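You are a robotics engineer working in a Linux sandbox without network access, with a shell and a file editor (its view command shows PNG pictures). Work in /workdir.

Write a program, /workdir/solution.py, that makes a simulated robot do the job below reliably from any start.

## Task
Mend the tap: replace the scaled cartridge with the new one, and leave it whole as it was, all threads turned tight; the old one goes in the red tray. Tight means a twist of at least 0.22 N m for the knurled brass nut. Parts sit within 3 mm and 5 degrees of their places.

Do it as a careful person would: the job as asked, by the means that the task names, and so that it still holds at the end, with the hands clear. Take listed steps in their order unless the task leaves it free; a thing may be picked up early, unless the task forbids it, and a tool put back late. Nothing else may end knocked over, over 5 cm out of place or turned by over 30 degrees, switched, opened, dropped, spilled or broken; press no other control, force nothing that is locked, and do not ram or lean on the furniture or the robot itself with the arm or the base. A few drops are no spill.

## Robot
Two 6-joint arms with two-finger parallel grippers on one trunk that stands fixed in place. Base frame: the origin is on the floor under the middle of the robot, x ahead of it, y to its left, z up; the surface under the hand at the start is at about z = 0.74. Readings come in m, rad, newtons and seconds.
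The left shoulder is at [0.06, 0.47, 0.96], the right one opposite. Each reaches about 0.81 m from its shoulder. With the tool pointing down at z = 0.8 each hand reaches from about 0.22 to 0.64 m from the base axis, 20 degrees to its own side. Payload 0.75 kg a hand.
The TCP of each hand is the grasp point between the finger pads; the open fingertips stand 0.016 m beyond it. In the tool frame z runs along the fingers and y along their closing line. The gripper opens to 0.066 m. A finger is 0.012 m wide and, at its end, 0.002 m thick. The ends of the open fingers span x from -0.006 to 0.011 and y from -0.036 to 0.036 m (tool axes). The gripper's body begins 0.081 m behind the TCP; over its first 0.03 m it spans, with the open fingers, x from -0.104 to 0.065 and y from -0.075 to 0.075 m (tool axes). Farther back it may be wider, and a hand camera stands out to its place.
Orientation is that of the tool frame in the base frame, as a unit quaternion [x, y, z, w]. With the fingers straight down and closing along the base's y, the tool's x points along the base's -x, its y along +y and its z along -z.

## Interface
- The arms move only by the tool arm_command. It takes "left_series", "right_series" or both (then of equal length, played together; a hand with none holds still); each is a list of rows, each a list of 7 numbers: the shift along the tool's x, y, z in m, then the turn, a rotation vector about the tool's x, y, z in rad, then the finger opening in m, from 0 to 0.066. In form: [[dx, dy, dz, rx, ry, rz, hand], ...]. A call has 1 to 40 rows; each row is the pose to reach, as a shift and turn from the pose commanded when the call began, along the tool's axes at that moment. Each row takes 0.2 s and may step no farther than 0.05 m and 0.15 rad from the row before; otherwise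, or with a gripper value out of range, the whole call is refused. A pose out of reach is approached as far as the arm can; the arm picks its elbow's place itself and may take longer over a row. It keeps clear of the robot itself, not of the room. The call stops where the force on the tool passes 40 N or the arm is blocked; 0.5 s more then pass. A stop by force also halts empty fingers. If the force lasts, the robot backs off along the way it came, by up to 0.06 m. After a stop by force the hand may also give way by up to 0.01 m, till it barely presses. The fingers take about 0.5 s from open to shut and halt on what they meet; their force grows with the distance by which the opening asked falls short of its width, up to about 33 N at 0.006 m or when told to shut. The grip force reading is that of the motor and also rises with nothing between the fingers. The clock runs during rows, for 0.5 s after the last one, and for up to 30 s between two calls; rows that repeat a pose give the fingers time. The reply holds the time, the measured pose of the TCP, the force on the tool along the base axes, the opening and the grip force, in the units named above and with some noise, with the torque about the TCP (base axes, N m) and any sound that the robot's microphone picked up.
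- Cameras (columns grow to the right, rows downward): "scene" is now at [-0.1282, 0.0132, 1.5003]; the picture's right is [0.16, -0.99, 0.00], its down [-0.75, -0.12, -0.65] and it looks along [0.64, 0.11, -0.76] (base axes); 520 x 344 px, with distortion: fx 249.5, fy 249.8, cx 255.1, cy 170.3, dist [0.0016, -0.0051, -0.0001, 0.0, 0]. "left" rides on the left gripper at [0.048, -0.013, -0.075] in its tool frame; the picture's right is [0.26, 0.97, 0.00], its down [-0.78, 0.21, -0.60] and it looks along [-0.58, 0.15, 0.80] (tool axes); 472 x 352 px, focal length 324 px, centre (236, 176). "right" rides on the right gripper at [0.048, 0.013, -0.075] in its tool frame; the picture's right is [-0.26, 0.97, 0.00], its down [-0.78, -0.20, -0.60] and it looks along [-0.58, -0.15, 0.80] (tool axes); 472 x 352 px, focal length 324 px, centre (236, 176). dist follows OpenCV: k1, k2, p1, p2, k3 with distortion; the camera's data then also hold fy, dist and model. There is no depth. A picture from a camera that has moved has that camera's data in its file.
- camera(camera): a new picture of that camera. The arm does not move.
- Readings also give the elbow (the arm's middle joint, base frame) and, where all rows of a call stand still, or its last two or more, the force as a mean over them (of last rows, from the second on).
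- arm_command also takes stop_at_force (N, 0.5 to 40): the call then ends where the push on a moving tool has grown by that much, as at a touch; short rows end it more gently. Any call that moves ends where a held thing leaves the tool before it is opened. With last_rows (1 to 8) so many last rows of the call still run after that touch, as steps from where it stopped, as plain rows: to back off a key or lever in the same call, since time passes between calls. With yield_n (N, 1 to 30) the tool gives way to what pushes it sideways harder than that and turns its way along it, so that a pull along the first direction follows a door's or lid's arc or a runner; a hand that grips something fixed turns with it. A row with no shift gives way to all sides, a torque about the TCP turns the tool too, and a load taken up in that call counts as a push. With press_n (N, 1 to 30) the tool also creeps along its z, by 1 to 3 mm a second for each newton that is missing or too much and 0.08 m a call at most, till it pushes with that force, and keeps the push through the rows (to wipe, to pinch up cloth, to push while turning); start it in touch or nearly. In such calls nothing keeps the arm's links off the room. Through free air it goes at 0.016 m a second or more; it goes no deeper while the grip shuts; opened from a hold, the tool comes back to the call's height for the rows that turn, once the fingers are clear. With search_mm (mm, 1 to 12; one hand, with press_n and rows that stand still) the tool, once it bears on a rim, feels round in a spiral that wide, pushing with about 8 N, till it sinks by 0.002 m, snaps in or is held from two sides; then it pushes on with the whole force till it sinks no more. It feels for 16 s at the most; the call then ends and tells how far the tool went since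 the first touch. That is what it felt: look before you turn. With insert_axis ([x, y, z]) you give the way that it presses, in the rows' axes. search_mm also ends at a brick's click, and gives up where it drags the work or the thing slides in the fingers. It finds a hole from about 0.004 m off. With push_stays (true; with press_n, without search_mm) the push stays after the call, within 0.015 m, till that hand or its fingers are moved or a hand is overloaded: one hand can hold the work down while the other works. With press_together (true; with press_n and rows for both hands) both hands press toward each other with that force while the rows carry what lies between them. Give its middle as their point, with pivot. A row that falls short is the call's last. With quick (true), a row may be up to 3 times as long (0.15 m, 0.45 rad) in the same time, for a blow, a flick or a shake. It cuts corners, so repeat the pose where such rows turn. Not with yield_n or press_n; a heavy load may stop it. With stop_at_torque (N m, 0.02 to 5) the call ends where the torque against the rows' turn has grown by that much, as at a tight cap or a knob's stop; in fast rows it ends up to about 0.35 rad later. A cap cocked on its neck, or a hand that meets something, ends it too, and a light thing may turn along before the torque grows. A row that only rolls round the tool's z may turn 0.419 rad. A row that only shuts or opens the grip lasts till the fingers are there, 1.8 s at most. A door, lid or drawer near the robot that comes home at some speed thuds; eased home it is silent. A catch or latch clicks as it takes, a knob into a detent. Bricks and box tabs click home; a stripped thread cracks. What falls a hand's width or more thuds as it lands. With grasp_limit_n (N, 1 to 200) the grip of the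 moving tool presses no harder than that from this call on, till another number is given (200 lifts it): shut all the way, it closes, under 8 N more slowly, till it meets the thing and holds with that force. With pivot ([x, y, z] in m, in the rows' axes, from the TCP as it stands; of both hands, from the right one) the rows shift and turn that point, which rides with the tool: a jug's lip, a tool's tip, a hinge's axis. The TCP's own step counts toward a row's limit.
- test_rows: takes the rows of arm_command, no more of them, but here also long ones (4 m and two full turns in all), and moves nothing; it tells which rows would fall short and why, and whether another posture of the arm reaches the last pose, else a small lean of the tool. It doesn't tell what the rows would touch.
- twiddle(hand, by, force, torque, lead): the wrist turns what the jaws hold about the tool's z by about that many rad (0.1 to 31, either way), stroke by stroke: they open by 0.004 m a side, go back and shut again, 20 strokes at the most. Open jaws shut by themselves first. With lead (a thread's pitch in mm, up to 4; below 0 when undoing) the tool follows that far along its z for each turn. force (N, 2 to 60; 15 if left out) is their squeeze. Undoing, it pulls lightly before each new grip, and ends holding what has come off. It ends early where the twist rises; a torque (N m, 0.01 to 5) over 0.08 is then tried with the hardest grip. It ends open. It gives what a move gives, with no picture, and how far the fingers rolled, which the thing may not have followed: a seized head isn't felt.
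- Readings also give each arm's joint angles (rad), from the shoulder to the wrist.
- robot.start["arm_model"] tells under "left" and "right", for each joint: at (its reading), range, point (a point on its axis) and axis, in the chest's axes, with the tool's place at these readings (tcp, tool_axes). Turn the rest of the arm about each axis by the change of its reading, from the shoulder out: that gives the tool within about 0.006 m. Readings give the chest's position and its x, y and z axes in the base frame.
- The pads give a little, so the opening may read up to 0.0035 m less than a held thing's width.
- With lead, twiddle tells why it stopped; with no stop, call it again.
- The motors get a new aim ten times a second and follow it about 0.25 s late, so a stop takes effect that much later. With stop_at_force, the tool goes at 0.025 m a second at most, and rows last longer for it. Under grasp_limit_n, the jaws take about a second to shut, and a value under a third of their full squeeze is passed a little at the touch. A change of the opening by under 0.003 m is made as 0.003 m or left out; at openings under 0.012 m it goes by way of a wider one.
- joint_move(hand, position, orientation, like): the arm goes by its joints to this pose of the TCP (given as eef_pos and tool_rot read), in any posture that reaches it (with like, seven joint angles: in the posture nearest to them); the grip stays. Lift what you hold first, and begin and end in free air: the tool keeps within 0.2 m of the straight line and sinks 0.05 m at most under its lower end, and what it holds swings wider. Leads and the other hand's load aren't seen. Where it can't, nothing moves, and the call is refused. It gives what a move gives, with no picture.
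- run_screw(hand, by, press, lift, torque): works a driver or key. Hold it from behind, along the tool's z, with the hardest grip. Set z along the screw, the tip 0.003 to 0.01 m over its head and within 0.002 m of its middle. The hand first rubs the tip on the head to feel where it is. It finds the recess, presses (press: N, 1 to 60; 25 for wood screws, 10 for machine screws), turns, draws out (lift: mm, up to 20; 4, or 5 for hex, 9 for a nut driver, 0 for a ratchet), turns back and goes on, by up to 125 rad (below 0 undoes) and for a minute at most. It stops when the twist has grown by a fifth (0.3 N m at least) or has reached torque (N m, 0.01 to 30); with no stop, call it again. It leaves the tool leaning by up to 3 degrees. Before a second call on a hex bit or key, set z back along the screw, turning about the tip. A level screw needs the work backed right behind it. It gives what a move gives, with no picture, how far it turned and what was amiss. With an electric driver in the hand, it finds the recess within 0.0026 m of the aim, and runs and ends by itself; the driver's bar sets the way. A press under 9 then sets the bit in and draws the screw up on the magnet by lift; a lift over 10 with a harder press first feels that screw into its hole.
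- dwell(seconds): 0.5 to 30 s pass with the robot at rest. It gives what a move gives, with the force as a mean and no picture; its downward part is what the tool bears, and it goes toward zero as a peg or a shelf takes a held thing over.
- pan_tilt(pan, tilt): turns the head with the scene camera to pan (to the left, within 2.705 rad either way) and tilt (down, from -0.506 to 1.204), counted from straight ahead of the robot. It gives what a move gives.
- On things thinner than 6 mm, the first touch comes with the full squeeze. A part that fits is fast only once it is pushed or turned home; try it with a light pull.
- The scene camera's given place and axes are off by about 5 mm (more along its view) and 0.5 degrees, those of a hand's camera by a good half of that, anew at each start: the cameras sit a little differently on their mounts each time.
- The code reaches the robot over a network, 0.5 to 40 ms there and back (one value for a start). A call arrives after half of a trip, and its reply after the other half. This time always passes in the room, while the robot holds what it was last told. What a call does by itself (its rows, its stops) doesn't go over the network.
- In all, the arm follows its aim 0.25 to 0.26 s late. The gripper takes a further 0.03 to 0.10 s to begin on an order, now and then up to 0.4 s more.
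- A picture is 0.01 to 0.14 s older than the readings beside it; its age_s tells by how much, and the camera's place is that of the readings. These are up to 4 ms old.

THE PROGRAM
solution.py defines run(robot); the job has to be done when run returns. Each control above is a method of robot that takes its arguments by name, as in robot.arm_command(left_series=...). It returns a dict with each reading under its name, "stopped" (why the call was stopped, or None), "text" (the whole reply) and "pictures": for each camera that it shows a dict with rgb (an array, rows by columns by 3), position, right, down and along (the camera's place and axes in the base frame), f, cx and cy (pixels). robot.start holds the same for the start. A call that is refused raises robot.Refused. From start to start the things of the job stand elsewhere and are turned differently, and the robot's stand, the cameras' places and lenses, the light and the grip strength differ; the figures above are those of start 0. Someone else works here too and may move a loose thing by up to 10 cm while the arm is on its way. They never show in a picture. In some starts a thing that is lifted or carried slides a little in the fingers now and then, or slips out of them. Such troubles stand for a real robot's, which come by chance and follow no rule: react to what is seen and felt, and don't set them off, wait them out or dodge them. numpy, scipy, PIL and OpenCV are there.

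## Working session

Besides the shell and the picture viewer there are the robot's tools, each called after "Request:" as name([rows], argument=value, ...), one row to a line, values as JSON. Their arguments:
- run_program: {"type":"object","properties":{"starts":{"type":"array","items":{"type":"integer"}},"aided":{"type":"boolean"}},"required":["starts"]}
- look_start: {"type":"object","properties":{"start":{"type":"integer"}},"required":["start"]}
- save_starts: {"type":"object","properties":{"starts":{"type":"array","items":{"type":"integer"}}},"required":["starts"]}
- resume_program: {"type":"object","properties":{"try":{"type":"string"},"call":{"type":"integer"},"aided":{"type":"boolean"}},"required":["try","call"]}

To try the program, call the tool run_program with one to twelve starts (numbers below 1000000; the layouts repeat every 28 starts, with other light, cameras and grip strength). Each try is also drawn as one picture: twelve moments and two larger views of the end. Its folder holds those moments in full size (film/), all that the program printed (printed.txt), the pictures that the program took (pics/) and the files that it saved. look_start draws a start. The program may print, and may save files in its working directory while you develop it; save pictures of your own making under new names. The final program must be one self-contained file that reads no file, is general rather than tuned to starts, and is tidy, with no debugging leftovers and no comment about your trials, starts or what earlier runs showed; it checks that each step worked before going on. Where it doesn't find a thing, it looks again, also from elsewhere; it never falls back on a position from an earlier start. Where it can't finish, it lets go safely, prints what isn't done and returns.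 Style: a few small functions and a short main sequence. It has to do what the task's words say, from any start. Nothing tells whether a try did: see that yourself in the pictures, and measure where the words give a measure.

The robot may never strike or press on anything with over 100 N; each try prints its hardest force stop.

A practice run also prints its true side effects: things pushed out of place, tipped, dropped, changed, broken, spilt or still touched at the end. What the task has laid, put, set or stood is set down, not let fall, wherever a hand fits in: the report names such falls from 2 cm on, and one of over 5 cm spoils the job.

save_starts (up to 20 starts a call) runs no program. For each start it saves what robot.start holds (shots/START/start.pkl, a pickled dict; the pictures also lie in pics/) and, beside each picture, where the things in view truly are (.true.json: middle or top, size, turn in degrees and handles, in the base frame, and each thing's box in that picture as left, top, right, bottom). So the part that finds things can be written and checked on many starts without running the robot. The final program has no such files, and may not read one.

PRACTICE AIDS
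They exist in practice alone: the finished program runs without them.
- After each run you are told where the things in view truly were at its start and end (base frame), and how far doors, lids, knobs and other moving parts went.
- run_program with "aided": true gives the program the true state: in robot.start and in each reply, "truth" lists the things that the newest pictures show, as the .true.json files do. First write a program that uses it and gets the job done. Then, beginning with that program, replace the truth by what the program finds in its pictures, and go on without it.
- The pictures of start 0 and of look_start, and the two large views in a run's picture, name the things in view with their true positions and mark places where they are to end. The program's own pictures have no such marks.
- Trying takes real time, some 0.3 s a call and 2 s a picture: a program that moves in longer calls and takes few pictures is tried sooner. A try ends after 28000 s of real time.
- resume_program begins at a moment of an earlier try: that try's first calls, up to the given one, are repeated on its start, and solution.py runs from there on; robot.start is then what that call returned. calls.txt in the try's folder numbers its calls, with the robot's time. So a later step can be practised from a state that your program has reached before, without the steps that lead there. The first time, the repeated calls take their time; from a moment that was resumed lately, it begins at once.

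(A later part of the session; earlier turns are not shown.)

```bash
cd /workdir && sed -n 1,560p solution.py
```

```text
"""Mend the tap: take off lever, shroud and nut, change the cartridge, and put it all together again.

The hand cameras are first matched to the tap, so that the arms can work in its frame. Every part is
looked at before it is gripped, while it is held and after it is let go; a part that is not where it
should be is searched for, and its step is done again.
"""
import contextlib
import copy
import functools
import itertools

import cv2
import numpy as np
from scipy.ndimage import distance_transform_edt, map_coordinates
from scipy.optimize import least_squares
from scipy.spatial.transform import Rotation

# ---------------------------------------------------------------- geometry

DOWN = np.diag([-1.0, 1.0, -1.0])
UP = np.array([0.0, 0.0, 1.0])


class Failed(Exception):
    """A step did not work and cannot be put right."""


class Lost(Exception):
    """A part is not where it was thought to be, on the table or in the fingers."""


def rot(v):
    return cv2.Rodrigues(np.asarray(v, float))[0]


def rotvec(R):
    return Rotation.from_matrix(R).as_rotvec()


def turn(angle):
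    return rot(angle * UP)


def pitch(angle):
    return rot([0, angle, 0])


def pose(p=(0, 0, 0), R=np.eye(3)):
    T = np.eye(4)
    T[:3, :3], T[:3, 3] = R, p
    return T


def inv(T):
    return pose(-T[:3, :3].T @ T[:3, 3], T[:3, :3].T)


def apply(T, points):
    return np.asarray(points) @ T[:3, :3].T + T[:3, 3]


def shifted(T, d):
    return pose(T[:3, 3] + d, T[:3, :3])


def backed(T, distance):
    """A hand pose drawn back along its fingers."""
    return shifted(T, -distance * T[:3, 2])


def raised(T, z):
    return shifted(T, max(0, z - T[2, 3]) * UP)


def on_tap(T):
    return norm(T[:2, 3]) < 0.015


def tipped(T):
    """0 for a part that stands, 1 if it lies on its side and 2 if it is upside down."""
    return int(T[2, 2] < 0.7) + int(T[2, 2] < -0.7)


def upright(T):
    return pose(T[:3, 3], turn(bearing(T[:3, 0])))


def gap(A, B):
    """The shift and the turn that lead from pose A to pose B."""
    return np.r_[B[:3, 3] - A[:3, 3], rotvec(B[:3, :3] @ A[:3, :3].T)]


def alike(A, B):
    return norm(A[:3, 3] - B[:3, 3]) < 0.02 and norm(gap(A, B)[3:]) < 0.3


def moved(T, step):
    return pose(T[:3, 3] + step[:3], rot(step[3:]) @ T[:3, :3])


def wrap(angle):
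    return (angle + np.pi) % (2 * np.pi) - np.pi


def bearing(v):
    return np.arctan2(v[1], v[0])


def norm(v):
    return np.linalg.norm(v, axis=-1)


def hand_rot(yaw, lean=0.0):
    """Fingers down, closing line level; the camera looks towards yaw and the tips lean that way."""
    return turn(yaw) @ pitch(-lean) @ DOWN


def hand_yaw(T):
    return bearing(T[:3, 1]) - np.pi / 2


# ---------------------------------------------------------------- arms

JOINTS = [0, 1, 3, 4, 5, 6]
OPEN = 0.066
UPPER, CRANK, FORE, WRIST = 0.30588, 0.1974, 0.3, 0.19975    # link lengths; the upper arm's bend
REACH = 0.594                                                # shoulder to wrist, with the elbow still bent
SAFE, HOVER = 0.195, 0.16                                    # heights of the TCP: to cross the table, just over the tap


def opening(width):
    return min(OPEN, width + 0.019)


class Arm:
    """One arm. Poses are true TCP poses in the tap's frame, once calibrate() has fitted the model."""

    def __init__(self, robot, side):
        self.robot, self.side = robot, side
        model = robot.start['arm_model'][side]
        self.sense = np.array([1, 1, 1, 1, 1, 1] if side == 'right' else [-1, 1, 1, -1, 1, -1])
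        self.root = np.array(robot.start['chest position']) + model['point'][1]
        self.limits = np.transpose(np.array(model['range'])[JOINTS] + [0.02, -0.02])
        self.offsets, self.base = np.zeros(6), np.eye(4)
        self.grip, self.way, self.gain = OPEN, np.ones(6), np.ones(3)
        self.part = self.hold = self.held_width = None
        self.calibrated = self.astray = self.snapped = False
        self.read(robot.start)
        self.aim = self.q
        self.mount = self.given_mount = inv(self.forward(self.q)) @ camera_pose(robot.start['pictures'][side])

    def forward(self, q):
        """TCP pose in the base frame."""
        R = turn(q[0]) @ pitch(q[1] + q[2])
        wrist = self.root + UPPER * turn(q[0]) @ pitch(q[1] + CRANK) @ UP + FORE * R @ UP
        R = R @ turn(q[3]) @ pitch(q[4]) @ turn(q[5])
        return pose(wrist + WRIST * R @ UP, R)

    def inverse(self, T):
        """Joints for a TCP pose in the base frame; beyond reach the arm points at it."""
        wrist = T[:3, 3] - WRIST * T[:3, 2] - self.root
        bend = np.arccos(np.clip((wrist @ wrist - UPPER ** 2 - FORE ** 2) / (2 * UPPER * FORE), -0.9, 0.985))
        upper = np.arctan2(norm(wrist[:2]), wrist[2]) - np.arctan2(FORE * np.sin(bend), UPPER + FORE * np.cos(bend))
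        M = (turn(bearing(wrist)) @ pitch(upper + bend)).T @ T[:3, :3]
        return np.array([bearing(wrist), upper - CRANK, bend + CRANK,
                         bearing(M[:, 2]), np.arccos(M[2, 2]), np.arctan2(M[2, 1], -M[2, 0])])

    def jacobian(self, q):
        T = self.forward(q)
        return np.transpose([gap(T, self.forward(q + 1e-5 * e)) / 1e-5 for e in np.eye(6)])

    def fuse(self, q, T, weight=(8, 8, 8, 1, 1, 1)):
        """The joint readings, refined by a pose reading."""
        weight = np.array(weight)
        J = self.jacobian(q) * weight[:, None]
        return q + np.linalg.solve(J.T @ J + 0.5 * np.eye(6), J.T @ (weight * gap(self.forward(q), T)))

    def true_pose(self, q):
        return self.base @ self.forward(q + self.offsets)

    def joints_for(self, goal):
        return self.inverse(inv(self.base) @ goal) - self.offsets

    @property
    def pose(self):
        return self.true_pose(self.q)

    @property
    def shoulder(self):
        return apply(self.base, self.root)

    def distance(self, position):
        return norm((position - self.shoulder)[..., :2])

    def roll_of(self, T):
        """How far the hand is turned from the plane of the arm."""
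        return wrap(hand_yaw(T) - bearing(T[:3, 3] - self.shoulder))

    def attitude(self, T):
        """The hand's lean from straight down (two angles) and its roll, as seen from the plane of the arm."""
        R = turn(-bearing(T[:3, 3] - self.shoulder)) @ T[:3, :3]
        lean = np.cross(R[:, 2], UP) / np.sinc(np.arccos(min(1, -R[2, 2])) / np.pi)
        return np.r_[lean[:2], wrap(hand_yaw(rot(-lean) @ R))]

    def stretch(self, T):
        return norm(T[:3, 3] - WRIST * T[:3, 2] - self.shoulder)

    def meets_trunk(self, T):
        """Whether the hand is too near the robot's own front; it needs more room when turned, leant back or low."""
        (across, _, forward, x), _, (_, _, _, z), _ = inv(self.base) @ T
        return x < 0.26 + 0.05 * min(0, across) + 0.13 * max(0, forward) - 0.3 * (z - 0.77)

    def reaches(self, T):
        """Whether the arm can take the pose with its joints well within their ranges and its wrist bent."""
        if not 0.2 < self.stretch(T) < REACH or self.meets_trunk(T):
            return False
        roll, (swing, bend, spin) = self.roll_of(T), self.joints_for(T)[3:]
        return abs(swing) < 1.9 and 0.35 < bend < 2.1 and max(abs(roll), abs(spin)) < 2.9 and abs(spin + roll) < 2

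    def leant(self, T, pivot=None):
        """The pose, leant back about the TCP or a given point until it is near enough."""
        pivot = T[:3, 3] if pivot is None else pivot
        across = np.cross(pivot - self.shoulder, UP)
        for lean in np.arange(0, 1, 0.01):
            option = pose(pivot, rot(lean * across / norm(across))) @ shifted(T, -pivot)
            if self.stretch(option) < REACH:
                return option
        return T

    def read(self, reply):
        self.reply = reply
        value = lambda name: np.array(reply[f'{self.side}_{name}'])
        reading = pose(value('eef_pos'), Rotation.from_quat(value('tool_rot')).as_matrix())
        self.q = self.fuse(value('joint angles')[JOINTS] * self.sense, reading)
        self.width = float(value('grip_width'))
        self.force = self.base[:3, :3] @ value('contact_force')
        self.torque = self.base[:3, :3] @ value('ft_torque')
        self.snapped |= any('heard' in line and 'snap' in line for line in reply['text'].splitlines())

    def command(self, rows, **options):
        """One call to the robot. False if it was stopped or fell short; the robot then aims at where the hand is."""
        self.read(self.robot.arm_command(**{self.side + '_series': rows}, **options))
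        stopped = self.reply['stopped'] or 'out of reach' in self.reply['text']
        if stopped:
            self.aim, self.astray = self.q, True
        if self.part and self.width < self.held_width - 0.004:
            raise Lost
        return not stopped

    def lag(self, q, way):
        """By how much the aim must lead each loaded joint to turn it one way (1, -1) or neither (0)."""
        out = norm((self.forward(q)[:3, 3] - self.root)[:2]) - 0.55
        ahead = [0.0025, -0.005 - 0.025 * out, -0.004, 0.0025, 0.0045, 0.0033]
        back = [-0.0025, -0.050 - 0.084 * out, -0.014, -0.0025, -0.0035, -0.0033]
        return (np.add(ahead, back) + way * np.subtract(ahead, back)) / 2

    def send(self, aims, **options):
        """Play joint aims, one per row."""
        steps = [inv(self.forward(self.aim)) @ self.forward(aim) for aim in aims]
        self.aim = aims[-1]
        return self.command([[*T[:3, 3].tolist(), *rotvec(T[:3, :3]).tolist(), self.grip] for T in steps], **options)

    def play(self, aims, rest=1, **options):
        """Play joint aims, with rows put in where a step would be too long."""
        rows = [self.aim]
        for aim in np.clip(aims, *self.limits):
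            T = self.forward(rows[-1])
            step = gap(T, self.forward(aim))
            n = int(max(norm(step[:3]) / 0.043, norm(step[3:]) / 0.135)) + 1
            rows += [self.inverse(moved(T, step * k / n)) for k in range(1, n)] + [aim]
        rows = rows[1:] + rows[-1:] * rest
        return all(self.send(rows[k:k + 40], **options) for k in range(0, len(rows), 40))

    def follow(self, path, **options):
        """Go through true poses, one per row, with the joints' friction made up for."""
        q, aims = self.q, []
        for goal in path:
            step = self.joints_for(goal) - q
            self.way = np.where(np.abs(step) > 0.0007, np.sign(step), self.way)
            q = q + step
            aims.append(q + self.lag(q, self.way))
        return self.play(aims, **options)

    def hold_still(self, depth=0.0):
        """Stay in place with no joint straining against its friction, or bear down as if to sink by some depth."""
        self.way = np.sign(depth) * np.array([0, 1, 1, 0, 0, 0])
        q = self.joints_for(shifted(self.pose, -depth * UP))
        self.play([q + self.lag(q, self.way)], rest=0)

    def line(self, start, goal, step):
        """Poses on the straight way, with the wrist turning within its range."""
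        first, last = (np.r_[T[:3, 3], self.attitude(T)] for T in (start, goal))
        n = int(max(norm((last - first)[:3]) / step, norm((last - first)[3:]) / 0.115)) + 1
        return [pose(x[:3], turn(bearing(x[:3] - self.shoulder)) @ rot([*x[3:5], 0]) @ hand_rot(x[5]))
                for x in np.linspace(first, last, n + 1)[1:]]

    def go(self, *goals, step=0.025, **options):
        path = [self.pose]
        for goal in goals:
            path += self.line(path[-1], goal, step)
        return self.follow(path[1:], **options)

    def travel(self, goal):
        """Go up to the safe height, across, and down to the goal."""
        up, over = (self.leant(raised(T, SAFE)) for T in (self.pose, goal))
        if self.astray:
            self.go(up)
            self.sync()
        self.go(up, up, over, over, goal)

    def hover(self, T):
        self.travel(self.leant(raised(T, SAFE)))

    def circle(self, T, radius):
        """Go round a pose and end at it; this frees a part that binds or is caught on a rim."""
        self.follow([shifted(T, turn(k * np.pi / 5) @ [radius, 0, 0]) for k in range(11)] + [T])

    def roll(self, angle, step, **options):
        """Turn the hand about its own axis, clockwise as seen from above."""
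        angles = np.linspace(0, angle, int(abs(angle) / step) + 2).tolist()
        for k in range(1, len(angles), 39):
            rows = [[0, 0, 0, 0, 0, a - angles[k - 1], self.grip] for a in angles[k:k + 39]]
            self.aim = self.aim + np.r_[np.zeros(5), rows[-1][5]]
            if not self.command(rows + rows[-1:], **options):
                return False
        return True

    def set_grip(self, width):
        if width != self.grip:
            self.grip = width
            self.send([self.aim] * 3)

    def let_go(self):
        """Stop pushing, and open the fingers."""
        self.part = None
        self.hold_still()
        self.set_grip(self.grip or opening(self.width))
        if self.astray:
            self.sync()

    def jump(self, aim):
        """A free move by the joints; it also tells us exactly what the aim is."""
        T = self.forward(aim)
        self.read(self.robot.joint_move(hand=self.side, position=T[:3, 3].tolist(),
                                        orientation=Rotation.from_matrix(T[:3, :3]).as_quat().tolist(),
                                        like=np.insert(aim * self.sense, 2, 0).tolist()))
        self.aim, self.astray = aim, False

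    def sync(self):
        """Aim at where the hand is, after the robot has moved the aim by itself."""
        with contextlib.suppress(self.robot.Refused):
            self.jump(self.q + self.lag(self.q, 0))

    @property
    def rest(self):
        """A pose clear of the work and of the scene camera's view."""
        return self.base @ pose([0.26, 0.93 * self.root[1], 1.07], DOWN)

    def look(self):
        view = View(self.robot.camera(camera=self.side)['pictures'][self.side], self.gain)
        view.q = self.fuse(self.q, view.pose @ inv(self.given_mount), (30, 30, 30, 10, 10, 10))
        view.pose = self.true_pose(view.q) @ self.mount
        return view


# ---------------------------------------------------------------- pictures

def camera_pose(picture):
    axes = np.c_[picture['right'], picture['down'], picture['along']]
    return pose(picture['position'], Rotation.from_matrix(axes).as_matrix())


class View:
    """A picture with its camera's pose; the gain takes out the camera's colour cast."""

    def __init__(self, picture, gain=np.ones(3)):
        self.rgb = np.minimum(picture['rgb'] * gain, 255 * gain.min()).astype(np.float32)
        self.pose = camera_pose(picture)
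        self.focal = np.array([picture['f'], picture.get('fy', picture['f'])])
        self.centre = np.array([picture['cx'], picture['cy']]) - 0.5
        self.dist = picture.get('dist', (0, 0))

    def project(self, points, camera=None):
        p = apply(inv(self.pose if camera is None else camera), points)
        xy = np.clip(p[..., :2] / np.maximum(p[..., 2:], 1e-3), -2, 2)
        r2 = (xy * xy).sum(-1, keepdims=True)
        return xy * (1 + self.dist[0] * r2 + self.dist[1] * r2 ** 2) * self.focal + self.centre

    def shows(self, points):
        pixels = self.project(points)
        return ((pixels > 4) & (pixels < np.array(self.rgb.shape[1::-1]) - 5)).all(-1)

    def colours(self, pixels):
        """Colours at an array of pixels; black outside the picture."""
        flat = [pixels[..., 1], pixels[..., 0]]
        return np.stack([map_coordinates(self.rgb[..., k], flat, order=1) for k in range(3)], -1)


def level_grid(centre, half, cell, z):
    steps = np.arange(-round(half / cell), round(half / cell) + 1) * cell
    x, y = np.meshgrid(centre[0] + steps, centre[1] + steps, indexing='ij')
    return np.stack([x, y, np.full_like(x, z)], -1)


def hues(rgb):
    """Logarithms of red over blue and red over green, and the brightness."""
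    log = np.log(rgb + 4)
    return log[..., 0] - log[..., 2], log[..., 0] - log[..., 1], rgb.mean(-1)


def white_balance(view, points):
    """The gain that gives the mat a set colour. It is the coolest wide thing among these points on the table."""
    rgb = view.colours(view.project(points[view.shows(points)]))
    warm = hues(rgb)[0]
    return [91, 99, 108] / np.median(rgb[warm <= np.percentile(warm, 35)], 0)


def is_mat(rgb, slack=1.0):
    warm, red, bright = hues(rgb)
    grey_blue = (np.abs(warm + 0.14) < 0.16 * slack) & (np.abs(red + 0.07) < 0.09 * slack)
    return grey_blue & (bright > 45 / slack) & (bright < 160)


def is_wood(rgb):
    warm, red, bright = hues(rgb)
    return (warm > 0.3) & (red > 0.06) & (red < 0.55) & (bright > 40)


def is_red(rgb):
    warm, red, bright = hues(rgb)
    return (red > 0.6) & (warm > 0.6) & (bright > 20)


def is_blue(rgb):
    warm, red, bright = hues(rgb)
    return (warm < -0.7) & (warm - red < -0.33) & (bright > 15)


def is_brass(rgb):
    warm, red, bright = hues(rgb)
    return (warm - red > 0.3) & (red < 0.5) & (bright > 20)


def is_pale(rgb):
    warm, red, bright = hues(rgb)
    return (warm > -0.15) & (warm - red < 0.4) & (red < 0.3)


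def is_shiny(rgb):
    return is_pale(rgb) & ~is_mat(rgb) & (rgb.mean(-1) > 80)


def normals(view, points, outward, along):
    """Pixels of contour points and the contour's outward normals in the picture."""
    pixels = view.project(points)
    tangent = view.project(points + 1e-4 * along) - pixels
    normal = np.c_[tangent[:, 1], -tangent[:, 0]] / (norm(tangent)[:, None] + 1e-12)
    side = ((view.project(points + 1e-4 * outward) - pixels) * normal).sum(1)
    return pixels, normal * np.where(side < 0, -1, 1)[:, None]


def profiles(view, pixels, normal, span):
    """Colours across a contour, every half pixel from inside to outside."""
    steps = np.arange(-2 * span, 2 * span + 1) / 2
    return steps, view.colours(pixels[:, None] + normal[:, None] * steps[:, None])


def peak_offsets(steps, strength):
    """Place of each row's highest peak, finer than the steps."""
    best = strength.argmax(1)
    near = np.abs(np.arange(len(steps)) - best[:, None]) <= 3
    weight = np.clip(strength - 0.4 * strength.max(1, keepdims=True), 0, None) * near + 1e-9 * near
    return weight @ steps / weight.sum(1)


# ---------------------------------------------------------------- the parts and their pose in a picture

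BOARD = np.array([0.05, 0.075, 0.009])                           # the tap's board: half depth, half width, height
SIGHT = np.geomspace(0.0007, 0.08, 16)                           # steps along a line of sight
STANDING = np.array([0.007, 0.007, 0.004, 0.004, 0.004, 0.08])   # how far a standing part may be from its guess,
TILTED = np.array([0.005, 0.005, 0.004, 0.12, 0.12, 0.08])       # one that sits askew,
IN_HAND = np.array([0.006, 0.001, 0.006, 0.01, 0.15, 0.05])      # and one in the fingers, along the tool's axes


class Part:
    """A turned part. Its frame is at its foot and lines up with the tap's frame when it is seated.

    Sizes are in mm: the heights of its seat and of the grip, its width in the fingers, its rims and
    stem as (radius, height) from the foot up, a ring on its top as (colour test, radius, height),
    straight edges (rods) by their ends, spots as (point, radius, 1 for red or -1 for blue), and the
    travel of its thread or catch. The push with which it is put in is in newtons.
    """

    def __init__(self, name, seat, grip, width, push, rims, ring, rods=(), spots=(), stem=(), travel=0):
        self.name, self.push, self.colour, self.keyed = name, push, ring[0], bool(spots)
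        self.seat, self.grip, self.width = pose(seat / 1000 * UP), grip / 1000, width / 1000
        self.travel = travel / 1000
        self.profile = np.array([*rims, *stem]) / 1000
        self.radius, self.height = self.profile.max(0)
        self.wall = self.profile[self.profile[:, 0] > self.radius - 0.0005, 1].max()
        self.middle = rims[-1][1] / 2000 * UP
        self.spots = [(np.array(point) / 1000, size / 1000, sign) for point, size, sign in spots]
        self.top = np.array([turn(a) @ [ring[1], 0, ring[2]] for a in np.arange(12) * np.pi / 6]) / 1000
        edges = [(turn(a) @ [r, 0, z], turn(a)[:, 1]) for r, z in rims for a in np.arange(40) * np.pi / 20]
        self.round = len(edges)
        for p, q in np.array(rods):
            shares = np.linspace(0.15, 0.85, 4 + int(norm(q - p) / 5))
            edges += [(p + share * (q - p), (q - p) / norm(q - p)) for share in shares]
        self.points, self.along = np.moveaxis(np.array(edges), 1, 0) / [[[1000]], [[1]]]
        self.pose, self.known = self.seat, True

    @property
    def rolls(self):
        """Whether it can lie on its side at any turn; the lever comes to rest on its handle."""
        return self.name != 'lever'

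    def span(self, T):
        """Its width in the fingers when it is taken from pose T: a fallen part is held by its body."""
        return 2 * self.radius if tipped(T) else self.width

    def gripped(self):
        """Its pose once the fingers have shut on it."""
        return self.pose if tipped(self.pose) else upright(self.pose @ pose(self.grip * UP)) @ pose(-self.grip * UP)

    def resting(self, place, R):
        """Its pose with orientation R, with its middle over a place and its lowest point at that height."""
        return pose(place - np.r_[(R @ self.middle)[:2], (self.points @ R[2]).min()], R)

    def above(self, T):
        """How high it is at pose T over its seat, the board or the table."""
        middle = apply(T, self.middle)
        if norm(middle[:2]) < 0.035:
            return middle[2] - apply(self.seat, self.middle)[2]
        return apply(T, self.points[:self.round])[:, 2].min() - BOARD[2] * (np.abs(middle) < BOARD)[:2].all()

    def patch(self, R):
        """Points of it that show from above when it is turned by R, and the test that their colour should pass."""
        if not tipped(R):
            return self.top @ R.T, self.colour
        if self.rolls:
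            return R @ self.middle + self.top * [1, 1, 0], self.colour
        if tipped(R) == 1:
            return R @ self.middle + self.radius * UP + self.top * [0.4, 0.4, 0], is_shiny
        return self.top * [1, 1, 0], is_shiny

    def sees(self, eye, points):
        """Which of its points the part does not itself hide from an eye in its frame."""
        ray = points[:, None] + (eye - points)[:, None] / norm(eye - points)[:, None, None] * SIGHT[:, None]
        radius = np.interp(ray[..., 2], self.profile[:, 1], self.profile[:, 0], left=0, right=0)
        return (norm(ray[..., :2]) > radius - 0.0001).all(1)

    def edges(self, view, T, rims_only=False):
        """The points of its edges that are in view at pose T, and the edges' directions there."""
        eye = apply(inv(T), view.pose[:3, 3])
        count = self.round if (self.rolls if tipped(T) else rims_only) else None
        points, along = self.points[:count], self.along[:count]
        if tipped(T):
            flanks = bearing(eye) + np.arccos(min(1, self.radius / norm(eye[:2]))) * np.array([-1, 1])
            outline = [turn(a) @ [self.radius, 0, z * self.wall] for a in flanks for z in np.linspace(0.1, 0.9, 12)]
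            points, along = np.r_[points, outline], np.r_[along, [UP] * len(outline)]
```

```bash
cd /workdir && sed -n 560,1100p solution.py
```

```text
            points, along = np.r_[points, outline], np.r_[along, [UP] * len(outline)]
        seen = self.sees(eye, points) & view.shows(apply(T, points))
        return points[seen], along[seen]


def cartridge(name, colour, rims):
    top = [turn(k * np.pi / 2) @ [4.2, 4.2, 67.5] for k in range(5)]
    rods = [*zip(top, top[1:]), *[(p, p * [1, 1, 0.72]) for p in top[:4]]]
    rims = [(17.3, 0), *rims, (17.4, 39), (12.3, 39.5), (12.4, 46.5)]
    return Part(name, seat=60, grip=61, width=7.8, push=20, rims=rims, ring=(colour, 15, 39), rods=rods,
                spots=[((-18.8, 0, 18), 3, 1)], stem=[(4.2, 48), (4.2, 68)])


def make_parts():
    handle = [((-26, y, 21.5), (-89, y, 22.5)) for y in (-10, 10)] + [((-90.5, -9, 22.5), (-90.5, 9, 22.5))]
    dots = [((-12, 4, 23.5), 2.4, 1), ((-12, -4, 23.5), 2.4, -1)]
    return (Part('lever', seat=113, grip=13, width=46.8, push=14, rims=[(23.9, 0), (23.9, 21), (21.9, 23.4)],
                 ring=(is_pale, 17, 23), rods=handle, spots=dots, travel=1.5),
            Part('shroud', seat=70, grip=24, width=51, push=14, rims=[(26, 0), (26, 35), (24.1, 39), (14.1, 41)],
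                 ring=(is_pale, 19, 40), travel=1.5),
            Part('nut', seat=73.5, grip=18, width=45.6, push=10, rims=[(22.8, 0), (22.9, 29.9), (22, 31), (12.9, 31.1)],
                 ring=(is_brass, 17.5, 31), travel=4),
            cartridge('old cartridge', is_pale, []),
            cartridge('new cartridge', is_blue, [(17.4, 8.7)]))


@functools.lru_cache(maxsize=8)
def edge_field(view, blur):
    """Per pixel, how clear an edge is and twice the angle of its normal, as a complex number."""
    log = cv2.GaussianBlur(np.log(view.rgb + 20), (0, 0), 0.8)
    slope = cv2.Sobel(log, -1, 1, 0, scale=1 / 8) + 1j * cv2.Sobel(log, -1, 0, 1, scale=1 / 8)
    field = (slope * slope).sum(-1)
    field /= np.abs(field) + 0.03 ** 2
    return cv2.GaussianBlur(field.real, (0, 0), blur) + 1j * cv2.GaussianBlur(field.imag, (0, 0), blur)


def edge_scores(view, blur, edges, poses):
    """For each pose, the mean strength of the picture's edges along those of the model."""
    points, along = (e @ poses[:, :3, :3].transpose(0, 2, 1) for e in edges)
    points += poses[:, None, :3, 3]
    pixels = view.project(points)
    way = (view.project(points + 1e-4 * along) - pixels) @ [1, 1j] + 1e-12
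    inside = view.shows(points)
    column, row = np.moveaxis(np.round(pixels).astype(int), -1, 0) * inside
    strength = -(edge_field(view, blur)[row, column] * np.conj(way) / way).real
    return (strength * inside).sum(1) / max(len(edges[0]), 50)


def nudged(guess, frame, steps):
    """Copies of a pose, each shifted and turned by one row of steps along the axes of a frame."""
    moves = np.tile(np.eye(4), (len(steps), 1, 1))
    moves[:, :3, :3], moves[:, :3, 3] = Rotation.from_rotvec(steps[:, 3:]).as_matrix(), steps[:, :3]
    return frame @ moves @ inv(frame) @ guess


def tints(view, points, sign):
    """How red (sign 1) or blue (-1) the picture is at some points."""
    log = np.log(view.colours(view.project(points)) + 20)
    return log[..., 1 - sign] - log[..., 1]


def part_marks(view, part, T, span):
    """Points of the part, with the pixels and normals of the edges and spots that the picture shows near them."""
    points, along = part.edges(view, T)
    pixels, normal = normals(view, apply(T, points), UP, along @ T[:3, :3].T)
    steps, rgb = profiles(view, pixels, normal, span + 1)
    strength = norm(rgb[:, 3:] - rgb[:, :-3]) / (rgb.mean((1, 2))[:, None] + 20)
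    steps = (steps[3:] + steps[:-3]) / 2
    found = pixels + normal * peak_offsets(steps, strength * (1 - 0.4 * (steps / span) ** 2))[:, None]
    seen = strength.max(1) > 0.1
    rows = list(zip(points[seen], found[seen], normal[seen]))
    for point, size, sign in () if tipped(T) else part.spots:
        patch = apply(T, point) + level_grid((0, 0), 1.6 * size, size / 8, 0) @ view.pose[:3, :3].T
        tint = tints(view, patch, sign)
        weight = np.clip(tint - (tint.max() + np.percentile(tint, 30)) / 2, 0, None) + 1e-9
        if tint.max() > 0.3 and part.sees(apply(inv(T), view.pose[:3, 3]), point[None])[0]:
            middle = (view.project(patch) * weight[..., None]).sum((0, 1)) / weight.sum()
            rows += [(point, middle, n) for n in 2 * np.eye(2)]
    return [np.array([row[k] for row in rows]).reshape(-1, n) for k, n in enumerate((3, 2, 2))]


def fit_part(view, part, guess, spread, frame=None):
    """The part's pose near a guess, within a spread along the axes of a frame, and how clearly it is seen."""
    def misfit(x):
        T = nudged(guess, frame, x[None])[0]
        return np.r_[x / spread, ((view.project(apply(T, points)) - pixels) * normal).sum(1)]

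    frame = pose(apply(guess, part.middle)) if frame is None else frame
    random, steps = np.random.default_rng(0), np.zeros((1, 6))
    for blur, share, keep in ((3, 1, 24), (1.6, 0.25, 8), (0.8, 0.08, 1)):
        steps = np.repeat(steps, 1200 // len(steps), 0) + share * random.uniform(-1, 1, (1200, 6)) * spread
        steps = steps[np.argsort(-edge_scores(view, blur, part.edges(view, guess), nudged(guess, frame, steps)))[:keep]]
    for span in (3, 2, 2):
        points, pixels, normal = part_marks(view, part, nudged(guess, frame, steps)[0], span)
        steps[0] = least_squares(misfit, steps[0], x_scale=spread, loss='soft_l1', f_scale=0.4, max_nfev=6).x
    poses = nudged(guess, frame, steps)
    return poses[0], edge_scores(view, 0.5, part.edges(view, poses[0]), poses)[0] * (part.above(poses[0]) > -0.008)


def agreed(views, part, guess):
    """The best fit near a guess, and the mean score in the three pictures that show it best."""
    fits = sorted((fit_part(view, part, guess, STANDING) for view in views), key=lambda fit: -fit[1])[:3]
    return fits[0][0], np.mean([score for _, score in fits])


def spun(view, part, T):
    """The pose turned about its axis so that the part's spots match, and whether they do."""
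    if tipped(T) and not part.rolls:
        return T, True
    poses = nudged(T, T, np.outer(np.radians(np.arange(0, 360, 3)), [0, 0, 0, 0, 0, 1]))
    match = np.ones(len(poses))
    for point, _, sign in part.spots:
        points = poses[:, :3, :3] @ point + T[:3, 3]
        seen = part.sees(apply(inv(T), view.pose[:3, 3]), apply(inv(T), points))
        match = np.minimum(match, tints(view, points, sign) * seen)
    match = sum(np.roll(match, k) for k in range(-2, 3)) / 5
    return poses[match.argmax()], match.max() > 0.25 or tipped(T)


def ways_to_rest(part, places):
    """Orientations in which the part can have come to rest, each with the places of its foot."""
    standing = upright(part.pose)[:3, :3]
    ways = [standing] + [pitch(np.pi)] * (part.name in ('nut', 'shroud'))
    fallen = [pitch(np.pi / 2)] if part.rolls else [pitch(np.pi), *[pitch(np.pi / 2) @ turn(a) for a in (-1.73, 1.73)]]
    ways += [turn(a) @ R for a in np.arange(36) * np.pi / 18 for R in fallen]
    rests = [(R, places + part.resting(np.zeros(3), R)[:3, 3]) for R in ways]
    column = np.vstack([level_grid((0, 0), 0.004, 0.004, z).reshape(-1, 3) for z in np.arange(0, 0.03, 0.003)])
    tilts = [turn(k * np.pi / 4) @ [lean, 0, 0] for lean in (0.2, 0.4, 0.65) for k in range(8)]
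    leans = [standing] + [rot(tilt) @ standing for tilt in tilts]
    near_tap = norm(part.pose[:2, 3]) < 0.08
    return rests + [(R, part.seat[:3, 3] + column + part.middle - R @ part.middle) for R in leans if near_tap]


def scan(view, part, places):
    """The best pose of the part at one of these places or on the tap, its score, and whether its turn is known."""
    guesses, best = [], (None, 0, False)
    for R, feet in ways_to_rest(part, places):
        ring, colour = part.patch(R)
        feet = feet[view.shows(feet + R @ part.middle)]
        feet = feet[colour(view.colours(view.project(feet[:, None] + ring))).mean(1) > 0.4]
        if len(feet):
            edges = part.edges(view, pose(view.pose[:3, 3] + 0.25 * view.pose[:3, 2], R), rims_only=True)
            scores = edge_scores(view, 1.5, edges, nudged(pose(R=R), np.eye(4), np.c_[feet, 0 * feet]))
            for _ in range(2):
                guesses.append((scores.max(), pose(feet[scores.argmax()], R)))
                scores[norm(feet - feet[scores.argmax()]) < 0.02] = -1
    guesses.sort(key=lambda guess: -guess[0])
    for kind in range(3):
        for T in [T for _, T in guesses if tipped(T) == kind][:4]:
            T, _ = fit_part(view, part, spun(view, part, T)[0], TILTED if on_tap(T) else STANDING)
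            T, sure = spun(view, part, T)
            T, score = fit_part(view, part, T, STANDING / 2)
            if part.above(T) < (0.035 if on_tap(T) else 0.012):
                best = max(best, (T, score - 0.04 * bool(kind), sure), key=lambda found: found[1])
    return best


# ---------------------------------------------------------------- finding the tap, calibrating on it

TABLE = 0.74
# Corners (tool x, z) of the fingertips' outlines: the one on the camera's side, and the other.
FINGERS = np.array([[[0.0168, -0.0051], [0.0095, 0.0149], [-0.0011, 0.0154], [-0.0027, -0.0046]],
                    [[0.0159, -0.0060], [0.0096, 0.0140], [-0.0005, 0.0140], [-0.0047, -0.0060]]])


def find_board(view):
    """Rough pose of the tap in the base frame: a wooden rectangle of its size with mat all round."""
    cell = 0.004
    grid = level_grid((0.42, 0), 0.5, cell, TABLE + 0.005)
    rgb = view.colours(view.project(grid))
    wood, mat = is_wood(rgb).astype(np.float32), is_mat(rgb).astype(np.float32)
    best = (0, None)
    for yaw in np.radians(np.arange(-80, 81, 2.5)):
        x, y, _ = np.moveaxis(np.abs(level_grid((0, 0), 0.13, cell, 0) @ turn(yaw)), -1, 0)
        outside = np.maximum(x - BOARD[0], y - BOARD[1])
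        wings, around = (outside < 0) & (y > 0.025), (outside > 0.009) & (outside < 0.025) & (y > 0.025)
        score = (cv2.filter2D(wood, -1, (wings / wings.sum()).astype(np.float32))
                 * cv2.filter2D(mat - wood, -1, (around / around.sum()).astype(np.float32)))
        if score.max() > best[0]:
            best = (score.max(), pose([*grid.reshape(-1, 3)[score.argmax(), :2], TABLE], turn(yaw)))
    return best[1] if best[0] > 0.5 else None


def board_outline(camera):
    """Points on the board's silhouette, with their outward and along directions."""
    rows = []
    for outward in np.array([[1, 0, 0], [0, 1, 0], [-1, 0, 0], [0, -1, 0.0]]):
        along = np.cross(UP, outward)
        middle = outward * BOARD
        if (camera[:3, 3] - middle) @ outward < 0:
            middle[2] = BOARD[2]
        rows += [(middle + t * along * BOARD, outward, along) for t in np.linspace(-0.9, 0.9, 24)]
    return np.moveaxis(np.array(rows), 1, 0)


def board_edges(view, span):
    """Model points, and the pixels and normals where wood truly meets mat near them."""
    points, outward, along = board_outline(view.pose)
    pixels, normal = normals(view, points, outward, along)
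    steps, rgb = profiles(view, pixels, normal, span + 3)
    warmth = rgb[..., 0] - rgb[..., 2]
    border = is_wood(rgb[:, :-12]) & is_mat(rgb[:, 12:], 1.7)
    strength = (warmth[:, 4:-8] - warmth[:, 8:-4]) * border
    seen = strength.max(1) > 15
    found = pixels + normal * peak_offsets(steps[6:-6], strength)[:, None]
    return points[seen], found[seen], normal[seen]


def finger_edges(arm, views, span):
    """Points on the outline of the open fingertips (tool frame), and where the pictures show them."""
    rows = []
    for y in (-OPEN / 2, OPEN / 2):
        corners = np.insert(FINGERS[int(y * arm.mount[1, 3] < 0)], 1, y, axis=1)
        for p, q, outward in zip(corners, corners[1:], ([1, 0, 0], [0, 0, 1], [-1, 0, 0])):
            rows += [(p + t * (q - p), outward, (q - p) / norm(q - p)) for t in np.linspace(0.15, 0.85, 6)]
    points, outward, along = np.moveaxis(np.array(rows, float), 1, 0)
    view = copy.copy(views[0])
    view.rgb, view.pose = np.mean([v.rgb for v in views], 0), arm.mount
    pixels, normal = normals(view, points, outward, along)
    steps, rgb = profiles(view, pixels, normal, span + 1)
    bright = np.log(rgb.mean(-1) + 10)
    strength = bright[:, 4:] - bright[:, :-4]
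    seen = strength.max(1) > 0.25
    return points[seen], (pixels + normal * peak_offsets(steps[2:-2], strength)[:, None])[seen], normal[seen]


def lever_marks(view, lever):
    T, score = fit_part(view, lever, lever.seat, STANDING / 2)
    points, pixels, normal = (marks[:None if score > 0.4 else 0] for marks in part_marks(view, lever, T, 2))
    return apply(lever.seat, points), pixels, 0.7 * normal


def fit_model(arm, views, spans, lever=None):
    """Fit joint offsets, camera mount and tap pose so that all views agree with the tap's known shape."""
    base = arm.base

    def take(x):
        arm.offsets = x[:6]
        arm.mount = arm.given_mount @ pose(x[6:9], rot(x[9:12]))
        arm.base = pose(x[12:15], turn(x[15])) @ base
        for view in views:
            view.pose = arm.true_pose(view.q) @ arm.mount

    def misfit(x):
        take(x)
        errors = [((view.project(points) - pixels) * normal).sum(1)
                  for view, (points, pixels, normal) in zip(views, marks)]
        return np.concatenate([((views[0].project(tips[0], arm.mount) - tips[1]) * tips[2]).sum(1)] + errors)

    def cost(x, span):
        """Edges that lie far off count for little, and all count for less while they are sought far afield."""
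        errors = misfit(x) / max(0.5, span / 8)
        return np.r_[x / spread, np.sign(errors) * np.sqrt(np.log1p(errors ** 2) * min(1, 3 / span))]

    spread = np.repeat([0.02, 0.01, 0.04, 0.003, 0.005, 0.02, 0.1], [1, 2, 3, 3, 3, 3, 1])
    mount = inv(arm.given_mount) @ arm.mount
    x = np.r_[arm.offsets, mount[:3, 3], rotvec(mount[:3, :3]), np.zeros(4)]
    take(x)
    on_lever = [lever_marks(view, lever) for view in views if lever]
    for span in spans:
        tips = finger_edges(arm, views, min(span, 20))
        marks = [board_edges(view, span) for view in views]
        if lever:
            marks = [[np.r_[a, b] for a, b in zip(*both)] for both in zip(marks, on_lever)]
        x = least_squares(cost, x, x_scale=spread, max_nfev=20, args=[span]).x
        errors = np.abs(misfit(x)[len(tips[0]):])
    return (errors < 1).sum() / len(views), np.median(errors) if len(errors) else np.inf


def view_pose(arm, target, yaw, distance, tip=0.0):
    """A hand pose that has the target between its fingers in the picture, leant back till it is in reach."""
    R, camera = hand_rot(yaw, tip), arm.mount[:3, 3]
    return arm.leant(pose(target + R @ camera * (distance / norm(camera) - 1), R), target)


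def calibrate(arm, lever):
    """Look at the tap from several sides and fit the arm's model to the pictures."""
    def look_from(height, side, distance, tip):
        T = view_pose(arm, height * UP, bearing(-arm.shoulder) + side + (0, 0.6, -0.6, 1.0)[attempt], distance, tip)
        if arm.reaches(T) and T[2, 3] > 0.165:
            arm.go(T, rest=2) if views else arm.travel(T)
            if not views:
                arm.gain = arm.gain * white_balance(arm.look(), level_grid((-0.02, 0), 0.16, 0.008, 0))
            views.append(arm.look())

    given = arm.offsets, arm.mount, arm.base
    arm.set_grip(OPEN)
    for attempt in range(4):
        views, (arm.offsets, arm.mount, arm.base) = [], given
        for far in ((0, 0.33, -0.15), (-1.3, 0.3, -0.2), (-0.3, 0.25, -0.35), (1.3, 0.29, -0.25)):
            look_from(0.04, *far)
            if views:
                fit_model(arm, views, (48, 24, 12, 6)[min(len(views), 3) - 1:])
        for side in (2.2, 0.7, -0.7, -2.2) if on_tap(lever.pose) else ():
            look_from(0.13, side, 0.145, 0)
        if len(views) > 2:
            fit_model(arm, views, (8, 4, 2))
            edges, error = fit_model(arm, views, (3, 2), lever if on_tap(lever.pose) else None)
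            arm.calibrated = edges > 25 and error < 0.45 + 0.1 * attempt
            if arm.calibrated:
                return
    raise Failed(f'the {arm.side} hand camera cannot be matched to the tap')


# ---------------------------------------------------------------- the table: what stands where, and where there is room

CELL, HALF = 0.004, 0.48
GRID = level_grid((0, 0), HALF, CELL, 0)
BODY = [(0, 0, 0.027, 0.08)]                                                      # posts: x, y, radius, height
SPOUT = [(x, 0, 0.015, 0.063) for x in np.linspace(-0.03, -0.089, 6)]
PLINTH = [(0, y, 0.062, BOARD[2]) for y in (-0.025, 0.025)]
TRAY_RADIUS, TRAY_FLOOR, TRAY_RIM = 0.078, 0.004, 0.025
SIDES = (0, 0.6, -0.6, 1.3, -1.3, 2.1, -2.1, 2.7, -2.7)                           # rolls of the hand to try
FINGERTIP = np.array([0.005, 0, 0.015])                                           # between the fingers' ends


def closed(mask, size):
    """A mask with the gaps filled that are narrower than size."""
    return distance_transform_edt(distance_transform_edt(~mask) * CELL <= size / 2) * CELL > size / 2


def bare(rgb):
    return closed(is_mat(cv2.GaussianBlur(rgb, (0, 0), 0.7)), 0.01)


def cells(layer, points):
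    """The values of a layer over GRID at some points."""
    index = np.clip(np.round((points[..., :2] + HALF) / CELL).astype(int), 0, len(GRID) - 1)
    return layer[index[..., 0], index[..., 1]]


def blobs(mask):
    """The cells of each patch in a mask over GRID, the largest first."""
    count, labels = cv2.connectedComponents(mask.astype(np.uint8))
    return sorted((GRID[labels == k] for k in range(1, count)), key=len, reverse=True)


def part_posts(part, T):
    """Upright cylinders that cover the part at pose T."""
    if tipped(T) and part.rolls:
        return np.array([[*apply(T, part.middle)[:2], 0.045, 0.055]])
    if part.name == 'lever':
        posts = [(0, 0.012, 0.024, 0.025)] + [(x, 0.02, 0.012, 0.025) for x in np.linspace(-0.03, -0.082, 4)]
    else:
        posts = [(0, 0, part.radius + 0.002, min(part.height, 0.048)), (0, 0, 0.006, part.height)]
    return np.array([(*apply(T, [x, 0, z])[:2], radius, T[2, 3] + top) for x, z, radius, top in posts])


def hand_points(width):
    """Points on the fingers, under the gripper and along the way that its edges come, in the tool's frame."""
    sections = ((0.016, 0.011, 0.003), (0, 0.015, 0.011), (-0.025, 0.024, 0.026), (-0.05, 0.03, 0.04))
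    fingers = [(x, side * (opening(width) / 2 + y), z) for z, front, thick in sections
               for x in (-0.006, front) for y in (0, thick) for side in (-1, 1)]
    body = [(x, y, -0.081) for x in np.linspace(-0.104, 0.065, 8) for y in np.linspace(-0.075, 0.075, 7)]
    edges = [(x, y, z - back) for x, y, z in body if x in (-0.104, 0.065) for back in (0.025, 0.05, 0.075)]
    return np.array(fingers + body + edges)


def beside(points, posts):
    """How far each point lies to the side of the nearest post."""
    return (norm(points[:, None, :2] - posts[:, :2]) - posts[:, 2]).min(1)


def clearance(points, posts):
    sideways = norm(points[:, None, :2] - posts[:, :2]) - posts[:, 2]
    return np.maximum(sideways, points[:, None, 2] - posts[:, 3]).min()


class Bench:
    """The arms, the parts and the table, in the tap's frame: its origin is on the table under the tap's axis."""

    def __init__(self, robot):
        self.robot, self.parts = robot, make_parts()
        self.arms = [Arm(robot, side) for side in ('left', 'right')]
        self.frame, self.gain = np.eye(4), np.ones(3)
        self.misses = []                                   # hand poses at which a part could not be gripped
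        self.parts[-1].pose, self.parts[-1].known = pose([-0.1, 0, 0]), False    # to be sought from the tap's front on

    def picture(self, pan=0.0, tilt=0.95):
        if norm(np.array(self.robot.dwell(seconds=0.5)['head pan, tilt']) - (pan, tilt)) > 0.03:
            self.robot.pan_tilt(pan=pan, tilt=tilt)
            self.robot.dwell(seconds=1)
        view = View(self.robot.camera(camera='scene')['pictures']['scene'], self.gain)
        view.pose = self.frame @ view.pose
        return view

    def set_up(self):
        """Find the tap, take the nearer arm for it, and map the table."""
        for arm in self.arms:
            arm.jump(arm.joints_for(arm.rest))
        self.gain = white_balance(self.picture(), level_grid((0.42, 0), 0.16, 0.008, TABLE))
        for pan in (0, 0.3, -0.3):
            view = self.picture(pan)
            tap = find_board(view)
            if tap is not None:
                break
        else:
            raise Failed('the tap is not to be seen')
        for arm in self.arms:
            arm.base = inv(tap)
        self.main, self.helper = sorted(self.arms, key=lambda arm: norm(arm.shoulder[:2]))
        self.arm = self.main
        calibrate(self.main, self.parts[0])
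        self.helper.base = self.main.base
        self.frame = pose(R=self.arm.base[:3, :3]) @ pose(-tap[:3, 3])
        view.pose = self.frame @ view.pose
        self.map_table(view)

    def map_table(self, view):
        """Take the mat's extent and the leaflet from a picture with no arm in the way."""
        rgb = view.colours(view.project(GRID))
        warm, _, bright = hues(rgb)
        mat = bare(rgb)
        sight = (view.pose[:3, 3] - GRID) / view.pose[2, 3]
        behind_tap = np.min([norm((GRID + z * sight)[..., :2]) for z in np.arange(0, 0.13, 0.01)], 0) < 0.03
        paper = closed(~mat & (bright > 105) & (warm < 0.4) & (GRID[..., 0] > 0.03) & ~behind_tap, 0.04)
        depth = distance_transform_edt(~closed(~paper, 0.07))[::5, ::5] * CELL
        inside = (depth > 0) & (depth < 0.13)
        self.leaflet = np.c_[GRID[::5, ::5][inside, :2], np.full(inside.sum(), 0.015), 2 * depth[inside] + 0.01]
        outline = cv2.convexHull(cv2.findNonZero(np.uint8(~closed(~mat, 0.06))))
        self.table = cv2.fillConvexPoly(np.zeros(mat.shape, np.uint8), outline, 1) > 0
        self.survey(view)

    @property
    def inland(self):
        """How far each cell of GRID is from the table's edge."""
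        return distance_transform_edt(self.table) * CELL

    def take_arm(self, arm):
        """Let one arm work, with the other out of its way."""
        if arm is not self.arm:
            self.arm.travel(self.arm.rest)
            self.arm = arm
        if not arm.calibrated:
            calibrate(arm, self.parts[0])
        return arm

    def survey(self, view=None):
        """Bring the free room, the tray and the place of a loose new cartridge up to date."""
        view, new = view or self.picture(), self.parts[-1]
        self.room = distance_transform_edt(bare(view.colours(view.project(GRID))) & self.table) * CELL
        rgb = view.colours(view.project(GRID + 0.02 * UP))
        red = blobs(is_red(rgb) & self.table)
        self.tray = None
        if red and len(red[0]) * CELL ** 2 > 0.005:
            self.tray = np.r_[cv2.minAreaRect(red[0][:, :2].astype(np.float32))[0], TRAY_FLOOR]
        blue = blobs(is_blue(rgb) & self.table & (np.abs(GRID[..., 1]) < 0.37))
        if blue and not (new.known and on_tap(new.pose)) and self.arm.part is not new:
            if not new.known or norm(blue[0].mean(0) - new.pose[:3, 3]) > 0.025:
                new.pose, new.known = pose(blue[0].mean(0)), False

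    def find_tray(self):
        for pan in (0, 0.3, -0.3):
            self.survey(self.picture(pan))
            if self.tray is not None:
                return
        raise Failed('the red tray is not to be seen')

    def arm_for(self, position):
        """The main arm, unless the place is far from it and nearer to the other one."""
        main, helper = (arm.distance(position) for arm in (self.main, self.helper))
        return self.helper if main > max(0.61, helper) and norm(position[:2]) > 0.03 else self.main

    def in_tray(self, points):
        return self.tray is not None and norm(points[..., :2] - self.tray[:2]) < 0.045

    def others(self, but):
        return np.vstack([BODY, self.leaflet, *[part_posts(part, part.pose) for part in self.parts if part is not but]])

    def posts(self, but):
        """Upright cylinders that cover all that a hand could run into on its way to a part."""
        tray = [] if self.tray is None or self.in_tray(but.pose[:3, 3]) else [(*self.tray[:2], TRAY_RADIUS, TRAY_RIM)]
        return np.vstack([SPOUT + PLINTH + tray, self.others(but)])

    def places(self, part, middle):
        """Points on the mat, the board or the tray's floor where a part could be, around a given one."""
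        places = GRID[self.table & (norm(GRID[..., :2] - middle[:2]) < 0.16)]
        places[:, 2] = BOARD[2] * (np.abs(places) < BOARD).all(1) + TRAY_FLOOR * self.in_tray(places)
        return places[beside(places, self.others(part)) > 0.01]


def facing(arm, part, place, grasp, side=0.0, quarters=0):
    """The held part's pose at a place, tipped by some quarter turns, with the hand pointing away from its shoulder."""
    lean = np.arctan2(-grasp[2, 0], -grasp[2, 2]) + quarters * np.pi / 2
    return part.resting(place, hand_rot(bearing(place - arm.shoulder) + side, lean) @ grasp[:3, :3].T)


def grasps(part, start, most_lean):
    """Hand poses in the part's frame that hold it, each with a cost. Those that can raise a fallen part cost least."""
    if tipped(start):
        axis, centre = (start[:3, 2], part.middle) if part.rolls else (start[:3, 1], 0.3 * part.middle)
        for lean in (0.9, -0.65, 0, 0.4):
            for yaw in bearing(axis) + np.arange(0, 6.2, np.pi / 8 if axis[2] < -0.7 else np.pi):
                R = hand_rot(yaw, lean)
                grasp = inv(start) @ pose(apply(start, centre) - 0.008 * R[:, 2], R)
                yield grasp, 2.0 * (np.arccos(-grasp[2, 2]) > tipped(start) * np.pi / 2 - 0.6) + 0.2 * abs(lean)
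        return
    yaws = {'lever': [0, 0.5, -0.5, np.pi, 2.64, -2.64]}.get(part.name, np.arange(16) * np.pi / 8)
    for lean in np.arange(0, most_lean, 0.05):
        for yaw in yaws[::4] if 'cartridge' in part.name else yaws:
            R = hand_rot(yaw, lean)
            yield pose((part.grip + 0.005 * np.sin(lean)) * UP - 0.006 * R[:, 2], R), 2 * lean + 0.1 * (yaw != 0)


def effort(arm, T):
    """How awkward a hand pose is; infinite if it, or the way up from it, is out of reach."""
    if not arm.reaches(T) or not arm.reaches(raised(T, HOVER)):
        return np.inf
    return 0.02 * arm.roll_of(T) ** 2 + 20 * max(0, arm.stretch(T) - 0.575)


def most_lean(part, start, goal):
    """Parts go on and off the tap with the hand nearly upright; elsewhere it may lean to reach them."""
    if on_tap(start) or goal is not None and on_tap(goal):
        return 0.46 if 'cartridge' in part.name else 0.26
    return 0.91 if 'cartridge' in part.name else 0.41


def plan_grasp(bench, part, start, goal=None, keyed=True, limit=np.inf):
    """The best arm and grasp to take the part from start to goal, and its pose there. None if there are none."""
    posts, hand, best = bench.posts(part), hand_points(part.span(start)), (limit, None)
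    at_tap = on_tap(start) or goal is not None and on_tap(goal)
    for arm in [bench.main] if at_tap else [bench.main, bench.helper]:
        for grasp, cost in grasps(part, start, most_lean(part, start, goal)):
            cost += 1.1 * (arm is bench.helper) + sum(alike(start @ grasp, miss) for miss in bench.misses)
            if cost < best[0] and (cost := cost + effort(arm, start @ grasp)) < best[0]:
                room = clearance(apply(start @ grasp, hand), posts)
                cost += 60 * max(0, 0.012 - room) + 3 * (room < 0.001) if room > -0.006 else np.inf
                ends = [goal] if keyed or goal is None else [goal, facing(arm, part, goal[:3, 3], grasp)]
                for k, end in enumerate(ends):
                    total = cost + 0.15 * k + (0 if end is None else effort(arm, end @ grasp))
                    best = min(best, (total, (arm, grasp, end)), key=lambda option: option[0])
    return best[1]


def plan_stroke(bench, part, points):
    """An arm and its poses that draw the shut fingertips through some points. None if the hand has no room."""
    posts, hand = bench.posts(part), hand_points(0)
    for arm, lean, side in itertools.product((bench.main, bench.helper), (0, 0.45, -0.45), SIDES):
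        R = hand_rot(bearing(points[0] - arm.shoulder) + side, lean)
```

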